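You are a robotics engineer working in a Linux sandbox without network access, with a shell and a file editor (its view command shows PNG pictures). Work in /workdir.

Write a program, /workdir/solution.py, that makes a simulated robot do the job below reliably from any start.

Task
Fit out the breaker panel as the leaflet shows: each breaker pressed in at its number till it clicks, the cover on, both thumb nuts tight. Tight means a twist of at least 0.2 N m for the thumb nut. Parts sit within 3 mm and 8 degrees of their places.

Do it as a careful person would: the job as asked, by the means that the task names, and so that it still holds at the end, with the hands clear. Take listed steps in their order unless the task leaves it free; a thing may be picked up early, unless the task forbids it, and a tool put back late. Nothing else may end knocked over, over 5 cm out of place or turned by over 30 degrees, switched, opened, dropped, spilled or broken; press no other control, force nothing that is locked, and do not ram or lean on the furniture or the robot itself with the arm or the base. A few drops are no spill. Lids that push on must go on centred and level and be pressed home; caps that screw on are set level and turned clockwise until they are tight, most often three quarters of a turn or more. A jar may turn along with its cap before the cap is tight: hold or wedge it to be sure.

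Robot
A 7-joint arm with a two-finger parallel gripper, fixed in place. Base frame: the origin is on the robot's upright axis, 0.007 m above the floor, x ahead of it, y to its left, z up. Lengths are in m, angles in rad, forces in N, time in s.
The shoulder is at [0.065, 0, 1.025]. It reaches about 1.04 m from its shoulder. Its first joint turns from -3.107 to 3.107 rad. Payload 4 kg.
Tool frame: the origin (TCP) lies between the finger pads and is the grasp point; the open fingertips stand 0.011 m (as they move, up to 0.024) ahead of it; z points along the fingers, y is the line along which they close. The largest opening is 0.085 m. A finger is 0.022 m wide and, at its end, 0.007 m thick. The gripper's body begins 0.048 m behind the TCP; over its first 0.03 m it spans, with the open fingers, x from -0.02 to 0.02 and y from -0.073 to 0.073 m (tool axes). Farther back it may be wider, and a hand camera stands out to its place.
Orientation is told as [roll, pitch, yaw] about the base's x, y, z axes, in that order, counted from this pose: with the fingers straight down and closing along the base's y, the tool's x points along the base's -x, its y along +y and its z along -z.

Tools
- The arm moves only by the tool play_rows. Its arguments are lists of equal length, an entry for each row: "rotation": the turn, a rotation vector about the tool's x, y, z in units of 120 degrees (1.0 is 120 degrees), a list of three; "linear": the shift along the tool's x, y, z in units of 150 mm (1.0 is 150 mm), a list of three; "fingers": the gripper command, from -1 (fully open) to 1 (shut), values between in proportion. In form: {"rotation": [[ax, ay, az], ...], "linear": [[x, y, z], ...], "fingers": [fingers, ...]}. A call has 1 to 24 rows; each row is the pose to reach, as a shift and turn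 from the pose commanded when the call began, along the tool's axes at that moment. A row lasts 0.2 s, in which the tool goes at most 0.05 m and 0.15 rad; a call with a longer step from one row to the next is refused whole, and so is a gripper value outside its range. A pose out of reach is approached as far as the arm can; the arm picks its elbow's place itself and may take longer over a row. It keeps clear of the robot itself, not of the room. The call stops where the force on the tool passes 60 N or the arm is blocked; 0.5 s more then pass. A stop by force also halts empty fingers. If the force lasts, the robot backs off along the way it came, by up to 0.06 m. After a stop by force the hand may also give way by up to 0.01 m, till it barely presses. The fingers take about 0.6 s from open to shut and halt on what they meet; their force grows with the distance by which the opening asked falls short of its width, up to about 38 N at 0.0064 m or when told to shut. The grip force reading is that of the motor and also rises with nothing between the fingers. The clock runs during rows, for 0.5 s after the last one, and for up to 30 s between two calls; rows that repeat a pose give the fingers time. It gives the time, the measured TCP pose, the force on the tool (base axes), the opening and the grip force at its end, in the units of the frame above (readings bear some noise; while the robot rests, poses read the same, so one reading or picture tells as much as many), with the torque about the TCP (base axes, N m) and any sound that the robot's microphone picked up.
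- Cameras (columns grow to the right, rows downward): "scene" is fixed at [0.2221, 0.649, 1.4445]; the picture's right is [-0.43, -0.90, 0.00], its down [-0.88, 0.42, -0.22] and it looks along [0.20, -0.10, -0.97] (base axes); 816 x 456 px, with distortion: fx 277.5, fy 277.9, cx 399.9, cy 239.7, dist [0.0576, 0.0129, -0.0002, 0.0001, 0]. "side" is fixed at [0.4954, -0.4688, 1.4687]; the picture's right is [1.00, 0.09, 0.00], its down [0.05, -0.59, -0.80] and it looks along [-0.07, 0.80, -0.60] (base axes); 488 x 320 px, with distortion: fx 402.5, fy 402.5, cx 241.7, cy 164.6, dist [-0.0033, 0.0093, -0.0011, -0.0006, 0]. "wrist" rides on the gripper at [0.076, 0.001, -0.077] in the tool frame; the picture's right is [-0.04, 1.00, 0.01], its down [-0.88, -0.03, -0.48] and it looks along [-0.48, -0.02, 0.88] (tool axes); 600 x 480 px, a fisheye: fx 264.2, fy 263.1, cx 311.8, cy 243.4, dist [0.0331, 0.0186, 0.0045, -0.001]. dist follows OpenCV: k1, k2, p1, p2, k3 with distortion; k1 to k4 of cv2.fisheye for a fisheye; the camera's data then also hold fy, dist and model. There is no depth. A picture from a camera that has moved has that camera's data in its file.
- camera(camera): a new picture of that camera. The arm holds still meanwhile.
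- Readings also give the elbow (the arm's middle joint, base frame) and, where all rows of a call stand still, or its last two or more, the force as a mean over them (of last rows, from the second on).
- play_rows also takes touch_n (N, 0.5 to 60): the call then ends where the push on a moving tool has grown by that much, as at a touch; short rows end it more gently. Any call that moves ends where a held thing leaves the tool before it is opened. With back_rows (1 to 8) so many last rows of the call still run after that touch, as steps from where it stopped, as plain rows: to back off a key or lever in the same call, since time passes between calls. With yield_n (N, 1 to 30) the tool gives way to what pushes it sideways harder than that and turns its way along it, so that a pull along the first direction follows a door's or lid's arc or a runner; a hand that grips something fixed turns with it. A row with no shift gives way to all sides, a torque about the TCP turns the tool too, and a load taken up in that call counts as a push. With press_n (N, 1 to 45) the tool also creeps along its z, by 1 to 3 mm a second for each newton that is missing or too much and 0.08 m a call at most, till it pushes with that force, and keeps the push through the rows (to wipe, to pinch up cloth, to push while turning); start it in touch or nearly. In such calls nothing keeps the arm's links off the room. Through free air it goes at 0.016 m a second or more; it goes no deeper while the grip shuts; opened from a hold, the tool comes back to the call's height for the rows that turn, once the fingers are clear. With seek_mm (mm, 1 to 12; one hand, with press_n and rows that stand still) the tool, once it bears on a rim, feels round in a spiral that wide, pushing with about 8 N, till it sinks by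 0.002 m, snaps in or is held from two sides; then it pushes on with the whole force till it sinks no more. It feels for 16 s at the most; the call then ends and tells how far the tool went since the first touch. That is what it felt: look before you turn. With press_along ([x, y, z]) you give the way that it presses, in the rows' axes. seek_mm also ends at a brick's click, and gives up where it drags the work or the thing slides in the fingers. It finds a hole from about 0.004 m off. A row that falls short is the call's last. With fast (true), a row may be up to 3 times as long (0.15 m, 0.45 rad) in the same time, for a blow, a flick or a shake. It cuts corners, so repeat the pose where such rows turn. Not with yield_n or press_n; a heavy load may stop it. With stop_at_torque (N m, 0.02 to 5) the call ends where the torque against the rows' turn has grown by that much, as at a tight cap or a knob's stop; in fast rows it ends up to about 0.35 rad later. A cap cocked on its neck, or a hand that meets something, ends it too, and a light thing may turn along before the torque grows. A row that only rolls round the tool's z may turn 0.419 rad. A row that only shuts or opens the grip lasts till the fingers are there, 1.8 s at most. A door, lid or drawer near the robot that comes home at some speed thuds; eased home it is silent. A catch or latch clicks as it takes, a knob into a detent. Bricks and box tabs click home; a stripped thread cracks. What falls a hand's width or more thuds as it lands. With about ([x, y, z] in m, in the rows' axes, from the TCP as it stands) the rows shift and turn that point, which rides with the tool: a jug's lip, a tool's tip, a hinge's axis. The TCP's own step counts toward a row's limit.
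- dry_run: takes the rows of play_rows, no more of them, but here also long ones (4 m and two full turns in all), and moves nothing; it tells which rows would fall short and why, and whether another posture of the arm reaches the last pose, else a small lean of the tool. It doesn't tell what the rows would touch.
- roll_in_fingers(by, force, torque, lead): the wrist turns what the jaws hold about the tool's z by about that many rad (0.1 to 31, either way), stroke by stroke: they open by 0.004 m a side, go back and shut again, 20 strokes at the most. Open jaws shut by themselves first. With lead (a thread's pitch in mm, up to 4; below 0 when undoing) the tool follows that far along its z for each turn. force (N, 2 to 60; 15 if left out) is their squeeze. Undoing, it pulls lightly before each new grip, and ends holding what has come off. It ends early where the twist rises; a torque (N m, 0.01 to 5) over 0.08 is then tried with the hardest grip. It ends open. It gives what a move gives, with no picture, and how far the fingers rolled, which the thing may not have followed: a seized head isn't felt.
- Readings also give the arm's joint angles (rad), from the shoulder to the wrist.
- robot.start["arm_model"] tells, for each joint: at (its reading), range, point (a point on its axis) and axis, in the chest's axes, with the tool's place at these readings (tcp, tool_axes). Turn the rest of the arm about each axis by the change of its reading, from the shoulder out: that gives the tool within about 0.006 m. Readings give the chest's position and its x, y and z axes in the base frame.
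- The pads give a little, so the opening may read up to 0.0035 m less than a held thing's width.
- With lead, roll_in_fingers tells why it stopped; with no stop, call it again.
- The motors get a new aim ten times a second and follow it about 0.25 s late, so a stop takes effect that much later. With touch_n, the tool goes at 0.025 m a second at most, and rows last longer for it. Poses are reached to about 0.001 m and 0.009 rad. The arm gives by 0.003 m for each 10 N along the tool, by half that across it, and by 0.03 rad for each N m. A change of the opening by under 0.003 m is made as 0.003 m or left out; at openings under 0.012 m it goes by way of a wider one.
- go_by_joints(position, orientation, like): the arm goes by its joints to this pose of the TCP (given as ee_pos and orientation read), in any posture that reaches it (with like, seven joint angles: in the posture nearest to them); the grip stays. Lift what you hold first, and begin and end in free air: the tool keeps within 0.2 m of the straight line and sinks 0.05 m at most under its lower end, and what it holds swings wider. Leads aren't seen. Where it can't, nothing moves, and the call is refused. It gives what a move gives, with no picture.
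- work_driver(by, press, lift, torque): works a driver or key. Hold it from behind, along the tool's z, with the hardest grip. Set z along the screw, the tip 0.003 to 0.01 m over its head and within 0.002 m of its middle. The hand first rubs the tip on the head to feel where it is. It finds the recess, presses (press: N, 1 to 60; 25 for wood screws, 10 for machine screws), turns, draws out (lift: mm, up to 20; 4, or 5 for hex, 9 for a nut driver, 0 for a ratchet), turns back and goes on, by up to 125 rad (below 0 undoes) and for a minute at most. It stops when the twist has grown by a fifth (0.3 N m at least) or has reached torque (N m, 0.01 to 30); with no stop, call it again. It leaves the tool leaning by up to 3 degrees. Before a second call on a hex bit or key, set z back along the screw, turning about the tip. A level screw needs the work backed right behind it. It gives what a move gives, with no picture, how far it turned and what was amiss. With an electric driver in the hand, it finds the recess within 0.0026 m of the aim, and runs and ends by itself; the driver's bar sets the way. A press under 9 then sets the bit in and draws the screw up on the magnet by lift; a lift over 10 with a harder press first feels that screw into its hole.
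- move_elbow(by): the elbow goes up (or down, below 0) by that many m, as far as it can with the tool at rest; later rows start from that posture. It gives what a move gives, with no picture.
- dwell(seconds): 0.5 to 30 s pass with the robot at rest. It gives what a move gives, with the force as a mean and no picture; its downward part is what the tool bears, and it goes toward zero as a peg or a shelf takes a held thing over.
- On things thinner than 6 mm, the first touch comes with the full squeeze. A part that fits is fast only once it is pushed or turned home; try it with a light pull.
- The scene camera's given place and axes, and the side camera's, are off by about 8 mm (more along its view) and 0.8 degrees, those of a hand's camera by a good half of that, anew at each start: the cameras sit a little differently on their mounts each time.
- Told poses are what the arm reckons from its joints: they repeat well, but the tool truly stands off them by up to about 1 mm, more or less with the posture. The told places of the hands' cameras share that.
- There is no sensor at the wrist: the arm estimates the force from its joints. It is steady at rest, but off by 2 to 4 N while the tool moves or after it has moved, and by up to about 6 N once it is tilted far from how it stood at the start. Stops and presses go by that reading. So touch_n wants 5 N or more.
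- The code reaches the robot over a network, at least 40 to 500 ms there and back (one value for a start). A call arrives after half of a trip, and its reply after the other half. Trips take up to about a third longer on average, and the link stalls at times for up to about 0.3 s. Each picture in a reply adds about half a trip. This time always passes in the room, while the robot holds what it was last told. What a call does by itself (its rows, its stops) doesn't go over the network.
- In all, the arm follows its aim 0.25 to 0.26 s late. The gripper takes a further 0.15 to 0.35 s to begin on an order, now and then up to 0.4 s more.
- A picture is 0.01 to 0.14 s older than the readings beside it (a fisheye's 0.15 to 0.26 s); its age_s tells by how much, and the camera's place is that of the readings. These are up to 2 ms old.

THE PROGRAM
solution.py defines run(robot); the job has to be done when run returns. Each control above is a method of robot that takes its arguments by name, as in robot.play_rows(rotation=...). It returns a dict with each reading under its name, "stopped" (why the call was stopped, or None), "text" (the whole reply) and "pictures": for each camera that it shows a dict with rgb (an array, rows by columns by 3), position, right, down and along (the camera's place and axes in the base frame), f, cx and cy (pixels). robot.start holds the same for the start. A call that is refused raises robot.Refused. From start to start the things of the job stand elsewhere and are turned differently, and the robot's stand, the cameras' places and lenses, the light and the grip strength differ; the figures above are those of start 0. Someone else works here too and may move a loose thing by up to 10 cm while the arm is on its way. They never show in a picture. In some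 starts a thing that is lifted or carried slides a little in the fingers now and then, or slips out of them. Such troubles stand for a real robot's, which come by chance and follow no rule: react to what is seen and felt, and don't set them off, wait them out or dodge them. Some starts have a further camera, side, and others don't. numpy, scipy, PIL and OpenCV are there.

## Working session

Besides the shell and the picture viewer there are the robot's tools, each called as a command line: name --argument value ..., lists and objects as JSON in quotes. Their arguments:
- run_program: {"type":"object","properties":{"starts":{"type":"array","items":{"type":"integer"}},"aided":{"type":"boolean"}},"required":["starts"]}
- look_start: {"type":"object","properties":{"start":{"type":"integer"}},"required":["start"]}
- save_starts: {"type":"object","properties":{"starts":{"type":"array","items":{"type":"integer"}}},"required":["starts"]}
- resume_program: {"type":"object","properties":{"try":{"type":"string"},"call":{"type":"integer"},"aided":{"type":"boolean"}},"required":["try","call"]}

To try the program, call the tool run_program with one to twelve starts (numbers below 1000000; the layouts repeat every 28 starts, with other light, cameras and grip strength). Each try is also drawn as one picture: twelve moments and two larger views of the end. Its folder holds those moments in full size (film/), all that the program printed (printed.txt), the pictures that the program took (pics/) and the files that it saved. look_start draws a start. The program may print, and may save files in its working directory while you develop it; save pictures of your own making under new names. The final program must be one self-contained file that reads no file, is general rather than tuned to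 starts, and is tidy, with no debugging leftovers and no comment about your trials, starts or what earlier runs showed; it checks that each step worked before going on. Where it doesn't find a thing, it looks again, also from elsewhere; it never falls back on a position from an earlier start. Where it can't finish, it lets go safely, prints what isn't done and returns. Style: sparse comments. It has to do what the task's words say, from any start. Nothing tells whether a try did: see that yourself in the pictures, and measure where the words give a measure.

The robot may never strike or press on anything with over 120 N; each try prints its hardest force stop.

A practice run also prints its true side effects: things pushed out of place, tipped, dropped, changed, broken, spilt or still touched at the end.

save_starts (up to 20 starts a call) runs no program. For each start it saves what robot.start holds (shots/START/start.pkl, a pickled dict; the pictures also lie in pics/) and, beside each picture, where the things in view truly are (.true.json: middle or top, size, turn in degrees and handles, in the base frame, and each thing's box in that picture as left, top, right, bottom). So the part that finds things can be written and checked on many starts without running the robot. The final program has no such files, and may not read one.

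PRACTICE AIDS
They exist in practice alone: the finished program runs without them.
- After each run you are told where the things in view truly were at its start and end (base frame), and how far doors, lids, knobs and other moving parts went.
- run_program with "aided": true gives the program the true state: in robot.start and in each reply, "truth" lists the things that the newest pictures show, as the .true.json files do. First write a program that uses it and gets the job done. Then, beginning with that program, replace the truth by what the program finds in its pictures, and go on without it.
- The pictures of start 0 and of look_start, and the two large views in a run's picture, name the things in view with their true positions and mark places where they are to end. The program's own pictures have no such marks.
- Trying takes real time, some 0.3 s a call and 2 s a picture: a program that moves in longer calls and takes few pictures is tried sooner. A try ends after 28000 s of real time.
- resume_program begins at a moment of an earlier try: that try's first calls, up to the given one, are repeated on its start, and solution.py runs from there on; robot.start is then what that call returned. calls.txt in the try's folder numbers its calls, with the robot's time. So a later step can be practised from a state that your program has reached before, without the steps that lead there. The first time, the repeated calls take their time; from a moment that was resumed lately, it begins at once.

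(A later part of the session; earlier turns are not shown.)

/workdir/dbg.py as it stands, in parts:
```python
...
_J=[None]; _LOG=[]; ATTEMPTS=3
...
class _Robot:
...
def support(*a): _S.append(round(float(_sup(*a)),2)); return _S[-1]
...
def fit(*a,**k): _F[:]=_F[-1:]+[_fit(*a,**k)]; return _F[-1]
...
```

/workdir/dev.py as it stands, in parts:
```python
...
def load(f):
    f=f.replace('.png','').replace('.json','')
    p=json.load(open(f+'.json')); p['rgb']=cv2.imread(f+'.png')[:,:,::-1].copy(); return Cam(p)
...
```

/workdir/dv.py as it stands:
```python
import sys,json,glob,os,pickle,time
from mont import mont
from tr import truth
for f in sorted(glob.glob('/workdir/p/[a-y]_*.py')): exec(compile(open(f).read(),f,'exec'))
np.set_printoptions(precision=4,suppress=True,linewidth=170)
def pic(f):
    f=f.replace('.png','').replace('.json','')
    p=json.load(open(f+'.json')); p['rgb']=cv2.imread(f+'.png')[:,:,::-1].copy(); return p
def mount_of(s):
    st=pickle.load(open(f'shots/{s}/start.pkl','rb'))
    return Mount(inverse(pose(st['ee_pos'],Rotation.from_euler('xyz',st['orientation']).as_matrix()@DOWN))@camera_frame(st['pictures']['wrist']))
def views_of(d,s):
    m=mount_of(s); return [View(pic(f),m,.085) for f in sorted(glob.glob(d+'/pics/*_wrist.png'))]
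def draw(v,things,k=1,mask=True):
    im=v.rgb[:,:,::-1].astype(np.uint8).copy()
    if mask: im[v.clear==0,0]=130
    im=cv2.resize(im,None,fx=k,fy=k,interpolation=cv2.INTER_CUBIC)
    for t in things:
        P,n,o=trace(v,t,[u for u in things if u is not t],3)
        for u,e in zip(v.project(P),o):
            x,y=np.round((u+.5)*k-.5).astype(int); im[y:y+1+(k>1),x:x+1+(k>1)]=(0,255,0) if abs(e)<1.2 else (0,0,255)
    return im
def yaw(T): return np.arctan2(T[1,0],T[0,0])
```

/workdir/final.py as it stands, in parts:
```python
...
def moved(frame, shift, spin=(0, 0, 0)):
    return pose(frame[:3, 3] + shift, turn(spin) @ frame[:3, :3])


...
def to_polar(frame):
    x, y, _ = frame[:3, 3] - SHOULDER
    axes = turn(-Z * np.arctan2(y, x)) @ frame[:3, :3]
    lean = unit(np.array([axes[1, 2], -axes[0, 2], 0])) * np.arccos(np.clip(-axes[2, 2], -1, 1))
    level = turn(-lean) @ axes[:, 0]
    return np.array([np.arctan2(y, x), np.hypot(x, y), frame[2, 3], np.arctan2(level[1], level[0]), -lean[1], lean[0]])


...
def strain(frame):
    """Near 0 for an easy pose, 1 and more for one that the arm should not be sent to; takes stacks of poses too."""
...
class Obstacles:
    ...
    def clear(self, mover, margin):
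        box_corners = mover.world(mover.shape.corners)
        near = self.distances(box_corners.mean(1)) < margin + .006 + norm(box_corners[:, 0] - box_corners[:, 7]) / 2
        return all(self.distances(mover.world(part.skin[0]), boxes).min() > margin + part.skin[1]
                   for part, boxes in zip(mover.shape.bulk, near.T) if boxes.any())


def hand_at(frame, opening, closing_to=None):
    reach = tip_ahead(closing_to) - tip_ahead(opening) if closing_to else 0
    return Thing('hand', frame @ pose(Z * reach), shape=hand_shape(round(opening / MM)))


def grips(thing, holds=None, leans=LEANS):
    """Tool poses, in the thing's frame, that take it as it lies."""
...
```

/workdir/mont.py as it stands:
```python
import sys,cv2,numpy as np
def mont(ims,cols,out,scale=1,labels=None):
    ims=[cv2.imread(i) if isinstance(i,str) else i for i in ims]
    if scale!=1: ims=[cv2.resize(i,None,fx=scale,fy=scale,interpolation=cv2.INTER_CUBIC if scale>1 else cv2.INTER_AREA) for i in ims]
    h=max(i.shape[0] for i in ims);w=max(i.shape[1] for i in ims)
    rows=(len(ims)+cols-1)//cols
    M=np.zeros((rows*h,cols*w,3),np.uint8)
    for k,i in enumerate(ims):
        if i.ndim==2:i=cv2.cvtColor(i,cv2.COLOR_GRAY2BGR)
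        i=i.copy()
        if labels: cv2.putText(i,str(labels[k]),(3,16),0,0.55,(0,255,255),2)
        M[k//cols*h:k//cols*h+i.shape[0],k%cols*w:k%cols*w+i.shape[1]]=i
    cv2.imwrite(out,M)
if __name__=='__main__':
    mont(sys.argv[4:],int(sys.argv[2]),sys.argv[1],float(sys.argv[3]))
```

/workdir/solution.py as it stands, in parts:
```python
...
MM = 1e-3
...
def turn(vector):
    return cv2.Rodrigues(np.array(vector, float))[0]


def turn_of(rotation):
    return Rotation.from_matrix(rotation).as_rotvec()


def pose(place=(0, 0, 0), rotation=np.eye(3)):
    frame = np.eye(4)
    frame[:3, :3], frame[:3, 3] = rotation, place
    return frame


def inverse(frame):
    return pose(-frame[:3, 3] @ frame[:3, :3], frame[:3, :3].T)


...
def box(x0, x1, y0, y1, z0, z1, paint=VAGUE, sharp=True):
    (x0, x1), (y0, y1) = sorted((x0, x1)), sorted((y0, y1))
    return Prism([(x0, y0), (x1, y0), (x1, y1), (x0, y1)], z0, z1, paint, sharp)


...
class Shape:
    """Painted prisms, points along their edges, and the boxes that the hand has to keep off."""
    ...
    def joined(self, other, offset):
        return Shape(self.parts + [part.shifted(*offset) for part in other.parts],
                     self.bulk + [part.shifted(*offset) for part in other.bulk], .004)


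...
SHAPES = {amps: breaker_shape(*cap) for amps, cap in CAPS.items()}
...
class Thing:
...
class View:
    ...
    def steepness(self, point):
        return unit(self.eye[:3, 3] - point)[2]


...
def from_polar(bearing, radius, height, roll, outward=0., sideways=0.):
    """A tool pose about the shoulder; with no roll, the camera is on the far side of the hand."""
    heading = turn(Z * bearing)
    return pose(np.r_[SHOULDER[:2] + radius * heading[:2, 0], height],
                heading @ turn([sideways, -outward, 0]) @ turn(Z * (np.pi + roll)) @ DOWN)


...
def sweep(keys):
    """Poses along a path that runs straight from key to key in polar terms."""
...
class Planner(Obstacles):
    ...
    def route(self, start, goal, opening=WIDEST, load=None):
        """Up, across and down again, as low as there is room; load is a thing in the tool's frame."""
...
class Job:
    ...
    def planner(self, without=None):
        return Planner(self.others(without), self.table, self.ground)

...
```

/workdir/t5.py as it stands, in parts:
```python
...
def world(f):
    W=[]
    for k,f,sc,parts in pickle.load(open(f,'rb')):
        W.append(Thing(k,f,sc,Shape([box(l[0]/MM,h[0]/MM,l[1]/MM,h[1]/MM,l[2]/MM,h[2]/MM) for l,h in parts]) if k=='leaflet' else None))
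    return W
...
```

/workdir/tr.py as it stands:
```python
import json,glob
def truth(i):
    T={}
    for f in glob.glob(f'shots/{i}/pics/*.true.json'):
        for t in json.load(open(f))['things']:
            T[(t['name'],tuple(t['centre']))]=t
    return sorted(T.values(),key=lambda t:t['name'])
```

View /workdir/v/a.png

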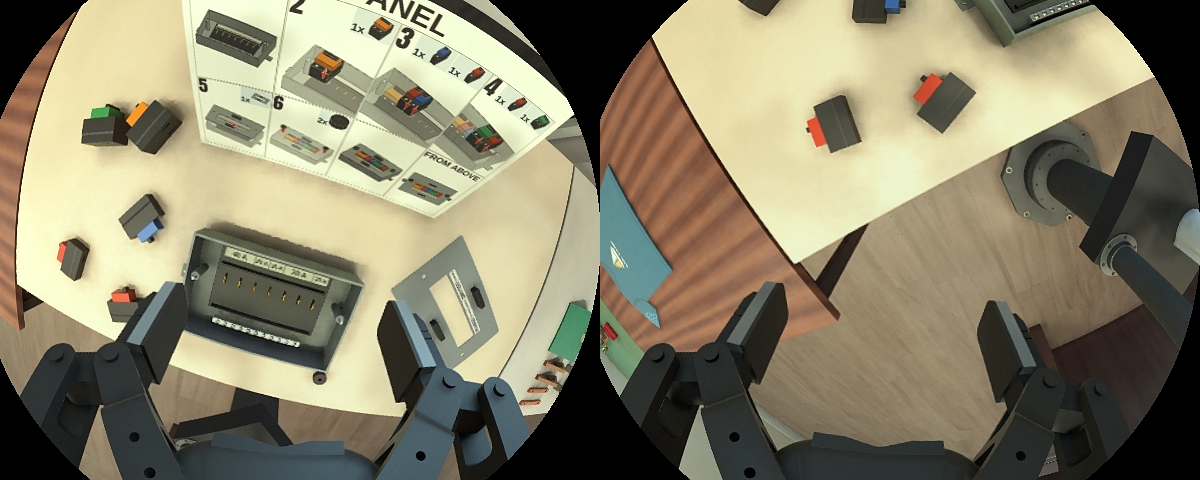

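```bash
cd /workdir && python - <<'E'
from dv import *
from t5 import world
W=world('runs/016_start40/world.pkl'); P=W[0]
def gap(u,h):
    O=Obstacles([u])
    for m in (.012,.008,.004,.0015,0,-.004,-.0059,-.0079,-.0139):
        if O.clear(h,m): return m*1e3
    return -99
for kind in (40,):
    t=[t for t in W if t.kind==kind][0]
    print(t.frame)
    for g in grips(t):
        f=t.frame@g.frame
        if strain(f)<1 and g.cost in (0,.6,1.2,.7,.9): print(round(g.width,3),g.cost,to_polar(f).round(2),round(strain(f),2),round(strain(moved(f,Z*.075)),2),[(u.kind,gap(u,hand_at(f,g.width+.009,g.width))) for u in W if u is not t and not Obstacles([u]).clear(hand_at(f,g.width+.009,g.width),.008)])
E
```

```text
[[ 0.      0.9396 -0.3424  0.278 ]
 [-0.      0.3424  0.9396  0.7945]
 [ 1.      0.      0.      0.771 ]
 [ 0.      0.      0.      1.    ]]
0.072 1.2 [1.31 0.83 0.78 0.61 0.52 0.36] 0.06 0.16 [('leaflet', -99)]
0.072 1.2 [ 1.31  0.83  0.78 -2.53  0.52  0.36] 0.15 0.26 [('leaflet', -99)]
0.072 1.2 [1.31 0.83 0.78 0.61 0.64 0.45] 0.0 0.0 [('leaflet', -99)]
0.072 1.2 [ 1.31  0.83  0.78 -2.53  0.64  0.45] 0.0 0.0 [('leaflet', -99)]
0.072 1.2 [1.31 0.83 0.77 0.61 0.77 0.54] 0.02 0.0 [('leaflet', -99)]
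0.072 1.2 [ 1.31  0.83  0.77 -2.53  0.77  0.54] 0.0 0.0 [('panel', 1.5), ('leaflet', -99)]
0.044 0.9 [ 1.36  0.82  0.78  2.13  0.41 -0.67] 0.87 0.9 [(30, -5.8999999999999995)]
0.044 0.9 [ 1.36  0.82  0.78 -1.02  0.41 -0.67] 0.87 0.9 [(30, -5.8999999999999995)]
0.044 0.9 [ 1.37  0.82  0.78  2.13  0.5  -0.8 ] 0.72 0.65 [(30, -5.8999999999999995)]
0.044 0.9 [ 1.37  0.82  0.78 -1.02  0.5  -0.8 ] 0.72 0.65 [(30, -5.8999999999999995)]
```

```bash
cd /workdir && cat > t6.py <<'E'
from dv import *
print(pickle.load(open('v/w13.pkl','rb'))[0][2],pickle.load(open('v/w19.pkl','rb'))[0][2],pickle.load(open('v/w16.pkl','rb'))[0][2])
for d in sys.argv[1:]:
    fs=sorted(glob.glob(d+'/pics/*_wrist.png'))
    m=mount_of(15)
    vs=[View(pic(f),m,.085) for f in fs[1:18]]
    w=pickle.load(open(d+'/world.pkl','rb')); p0=Thing('panel',w[0][1],1.)
    for use in (vs[:9],vs[:11],[v for v in vs if v.steepness(p0.centre)>.7]):
        m.frame=m.told
        panel=fit(use,p0,slack=(.02, .02, .03, 0, 0, .1), reaches=(20, 14, 9, 6, 4, 3, 3),calibrate=True)
        print(d[-2:],len(use),panel.frame[:3,3],round(panel.scale,4),round(support(use,panel),3),((inverse(m.told)@m.frame)[:3,3]*1e3).round(1),[round(support([v],panel),2).item() for v in use[:1]+use[9:]])
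E
python t6.py runs/016_start4{1,7,4,3}
cat > mkx.py <<'E'
"""mkx.py script run_dir steps_done : solution.py that restores the job's state from that run"""
import sys,pickle,glob,re
d=sys.argv[2]
w=pickle.load(open(d+'/world.pkl','rb'))
l=[l for l in open(d+'/log.txt') if 'measure_panel' in l][0]
m=list(map(float,re.findall(r'\[([^\]]*)\]',l)[-1].split()))
src=''.join(open(f).read() for f in sorted(glob.glob('p/*.py')))
open('solution.py','w').write(src+open('dbg.py').read()+'''
import pickle
def _restore(robot):
    job=_J[0]=Job(_Robot(robot)); arm=job.arm; m=np.array(%r)*1e-3
    arm.mount.frame=arm.mount.told@pose(m[:3],turn(m[3:]))
    W=[Thing(k,f,sc,Shape([box(l[0]/MM,h[0]/MM,l[1]/MM,h[1]/MM,l[2]/MM,h[2]/MM) for l,h in parts]) if k=='leaflet' else None) for k,f,sc,parts in pickle.loads(%r)]
    job.panel=W[0]; job.leaflet=[t for t in W if t.kind=='leaflet']; job.loose=[t for t in W[1:] if t.kind!='leaflet']
    job.ground=cv2.convexHull(np.concatenate([t.outline for t in W])[:,:2].astype(np.float32))
    for _ in range(%d):
        k,o=job.steps.pop(0); job.panel.shape=job.panel.shape.joined(SHAPES[k],o)
    return job
'''%(m,pickle.dumps(w),int(sys.argv[3]))+open(sys.argv[1]).read())
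E
cat > x1.py <<'E'
def run(robot):
    job=_restore(robot); arm=job.arm
    goal=from_polar(1.72,.72,.845,-1.29,.22,-.75)
    def dry(path):
        rows=[inverse(arm.aim)@f for f in path]; t=_time.time()
        try:
            r=robot.dry_run(rotation=[(turn_of(row[:3, :3]) / np.radians(120)).tolist() for row in rows],linear=[(row[:3, 3] / .15).tolist() for row in rows],fingers=[-1.]*len(rows))
            print(len(rows),round(_time.time()-t,1),{k:str(v)[:330] for k,v in r.items() if k!='text'},r['text'][:60])
        except Exception as e: print(len(rows),e)
    p=job.planner().route(arm.frame,goal); print(len(p))
    dry(p[::-3][::-1]); dry(p[::-7][::-1])
    q=sweep([to_polar(arm.frame),to_polar(goal)]); dry(q[::-4][::-1])
    a=to_polar(arm.frame); q=sweep([a,a+[0,0,0,4,0,0],a]); dry(q[::-7][::-1])
    q=sweep([a,a+[0,0,0,5.5,0,0],a]); dry(q[::-7][::-1])
E
python mkx.py x1.py runs/016_start45 1
```

```text
0.9629511786542179 0.9857292991608688 0.9454333629017089
41 9 [0.4703 0.0948 0.7338] 0.9319 0.766 [-4.2 -1.9 11.1] [0.5]
41 11 [0.4707 0.0949 0.7334] 0.963 0.738 [-4.4 -0.   3.5] [0.54, 0.59, 0.6]
41 15 [0.4708 0.0948 0.7333] 0.9661 0.71 [-4.5  0.2  2.8] [0.62, 0.59, 0.61, 0.56, 0.62, 0.56, 0.69]
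47 9 [0.3234 0.4393 0.733 ] 0.9864 0.75 [-0.1 -1.6 -4.5] [0.68]
47 11 [0.3234 0.4394 0.733 ] 0.9874 0.731 [-0.1 -1.5 -4.8] [0.69, 0.63, 0.64]
47 15 [0.3233 0.4393 0.7329] 0.9882 0.707 [-0.1 -1.4 -4.9] [0.71, 0.63, 0.64, 0.64, 0.58, 0.73, 0.54]
44 9 [0.4984 0.0608 0.7409] 0.9422 0.835 [-0.5  1.9 -4.5] [0.68]
44 11 [0.4985 0.0608 0.7411] 0.9449 0.8 [-0.6  2.1 -5.4] [0.66, 0.68, 0.69]
44 15 [0.4984 0.0608 0.7411] 0.9446 0.768 [-0.6  2.1 -5.3] [0.65, 0.68, 0.69, 0.54, 0.7, 0.76, 0.79]
43 9 [0.3482 0.3987 0.7362] 0.9413 0.844 [-0.5 -4.2  2.1] [0.72]
43 11 [0.3483 0.3988 0.7362] 0.9426 0.8 [-0.4 -4.2  1.7] [0.71, 0.61, 0.63]
43 15 [0.3483 0.3987 0.7361] 0.9434 0.774 [-0.4 -4.1  1.6] [0.72, 0.61, 0.63, 0.71, 0.6, 0.75, 0.75]
```

resume_program --try "016_start45" --call 114

```text
start 45: the program ran to its end; ended at 191 s after 5 calls; force stops 0; side effects: none; picture: runs/017_start45/film.png
truly, at the start (base frame, m): panel cover middle [0.672, 0.209, 0.755], turned 93.0 degrees; forty amp breaker middle [0.157, 0.594, 0.77], turned 39.0 degrees; twenty amp breaker middle [0.075, 0.432, 0.757], turned 84.0 degrees; fifteen amp breaker middle [0.015, 0.52, 0.78], turned -43.0 degrees; thirty amp breaker middle [0.132, 0.823, 0.77], turned -51.0 degrees; twenty amp breaker middle [-0.015, 0.721, 0.757], turned 24.0 degrees; thumb nut middle [0.375, 0.143, 0.753], turned 69.0 degrees; thumb nut middle [0.409, 0.053, 0.753], turned 26.0 degrees; leaflet middle [0.46, 0.684, 0.882], turned -58.0 degrees
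truly, at the end (base frame, m): panel cover middle [0.672, 0.209, 0.755], turned 93.0 degrees; forty amp breaker middle [0.254, 0.445, 0.79], turned -43.0 degrees; twenty amp breaker middle [0.061, 0.431, 0.757], turned 61.0 degrees; fifteen amp breaker middle [0.015, 0.52, 0.78], turned -43.0 degrees; thirty amp breaker middle [0.132, 0.823, 0.77], turned -51.0 degrees; twenty amp breaker middle [-0.015, 0.721, 0.757], turned 24.0 degrees; thumb nut middle [0.375, 0.143, 0.753], turned 69.0 degrees; thumb nut middle [0.409, 0.053, 0.753], turned 26.0 degrees
14
5 0.4 {'stopped': 'None', 'would fall short': "row 3 (row 3: the arm would meet the robot's body; short by 0.021 m and 0.07 rad; no clear posture reaches the last pose from here; it does with the tool turned by [0.175, 0.07, 0.192] rad about the base axes)", 'pictures': '{}'} would fall short: row 3 (row 3: the arm would meet the robot
2 0.3 {'stopped': 'None', 'every row is in reach': '', 'pictures': '{}'} every row is in reach
3 0.2 {'stopped': 'None', 'every row is in reach': '', 'pictures': '{}'} every row is in reach
10 0.9 {'stopped': 'None', 'would fall short': "row 5, 6, 7 (row 5: the arm would meet the robot's body; short by 0.0 m and 1.361 rad; another posture of the arm reaches the last pose)", 'pictures': '{}'} would fall short: row 5, 6, 7 (row 5: the arm would meet the
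13 1.3 {'stopped': 'None', 'would fall short': "row 5, 6, 8, 9, 10 (row 5: the arm would meet the robot's body; short by 0.0 m and 0.995 rad; another posture of the arm reaches the last pose)", 'pictures': '{}'} would fall short: row 5, 6, 8, 9, 10 (row 5: the arm would m
```

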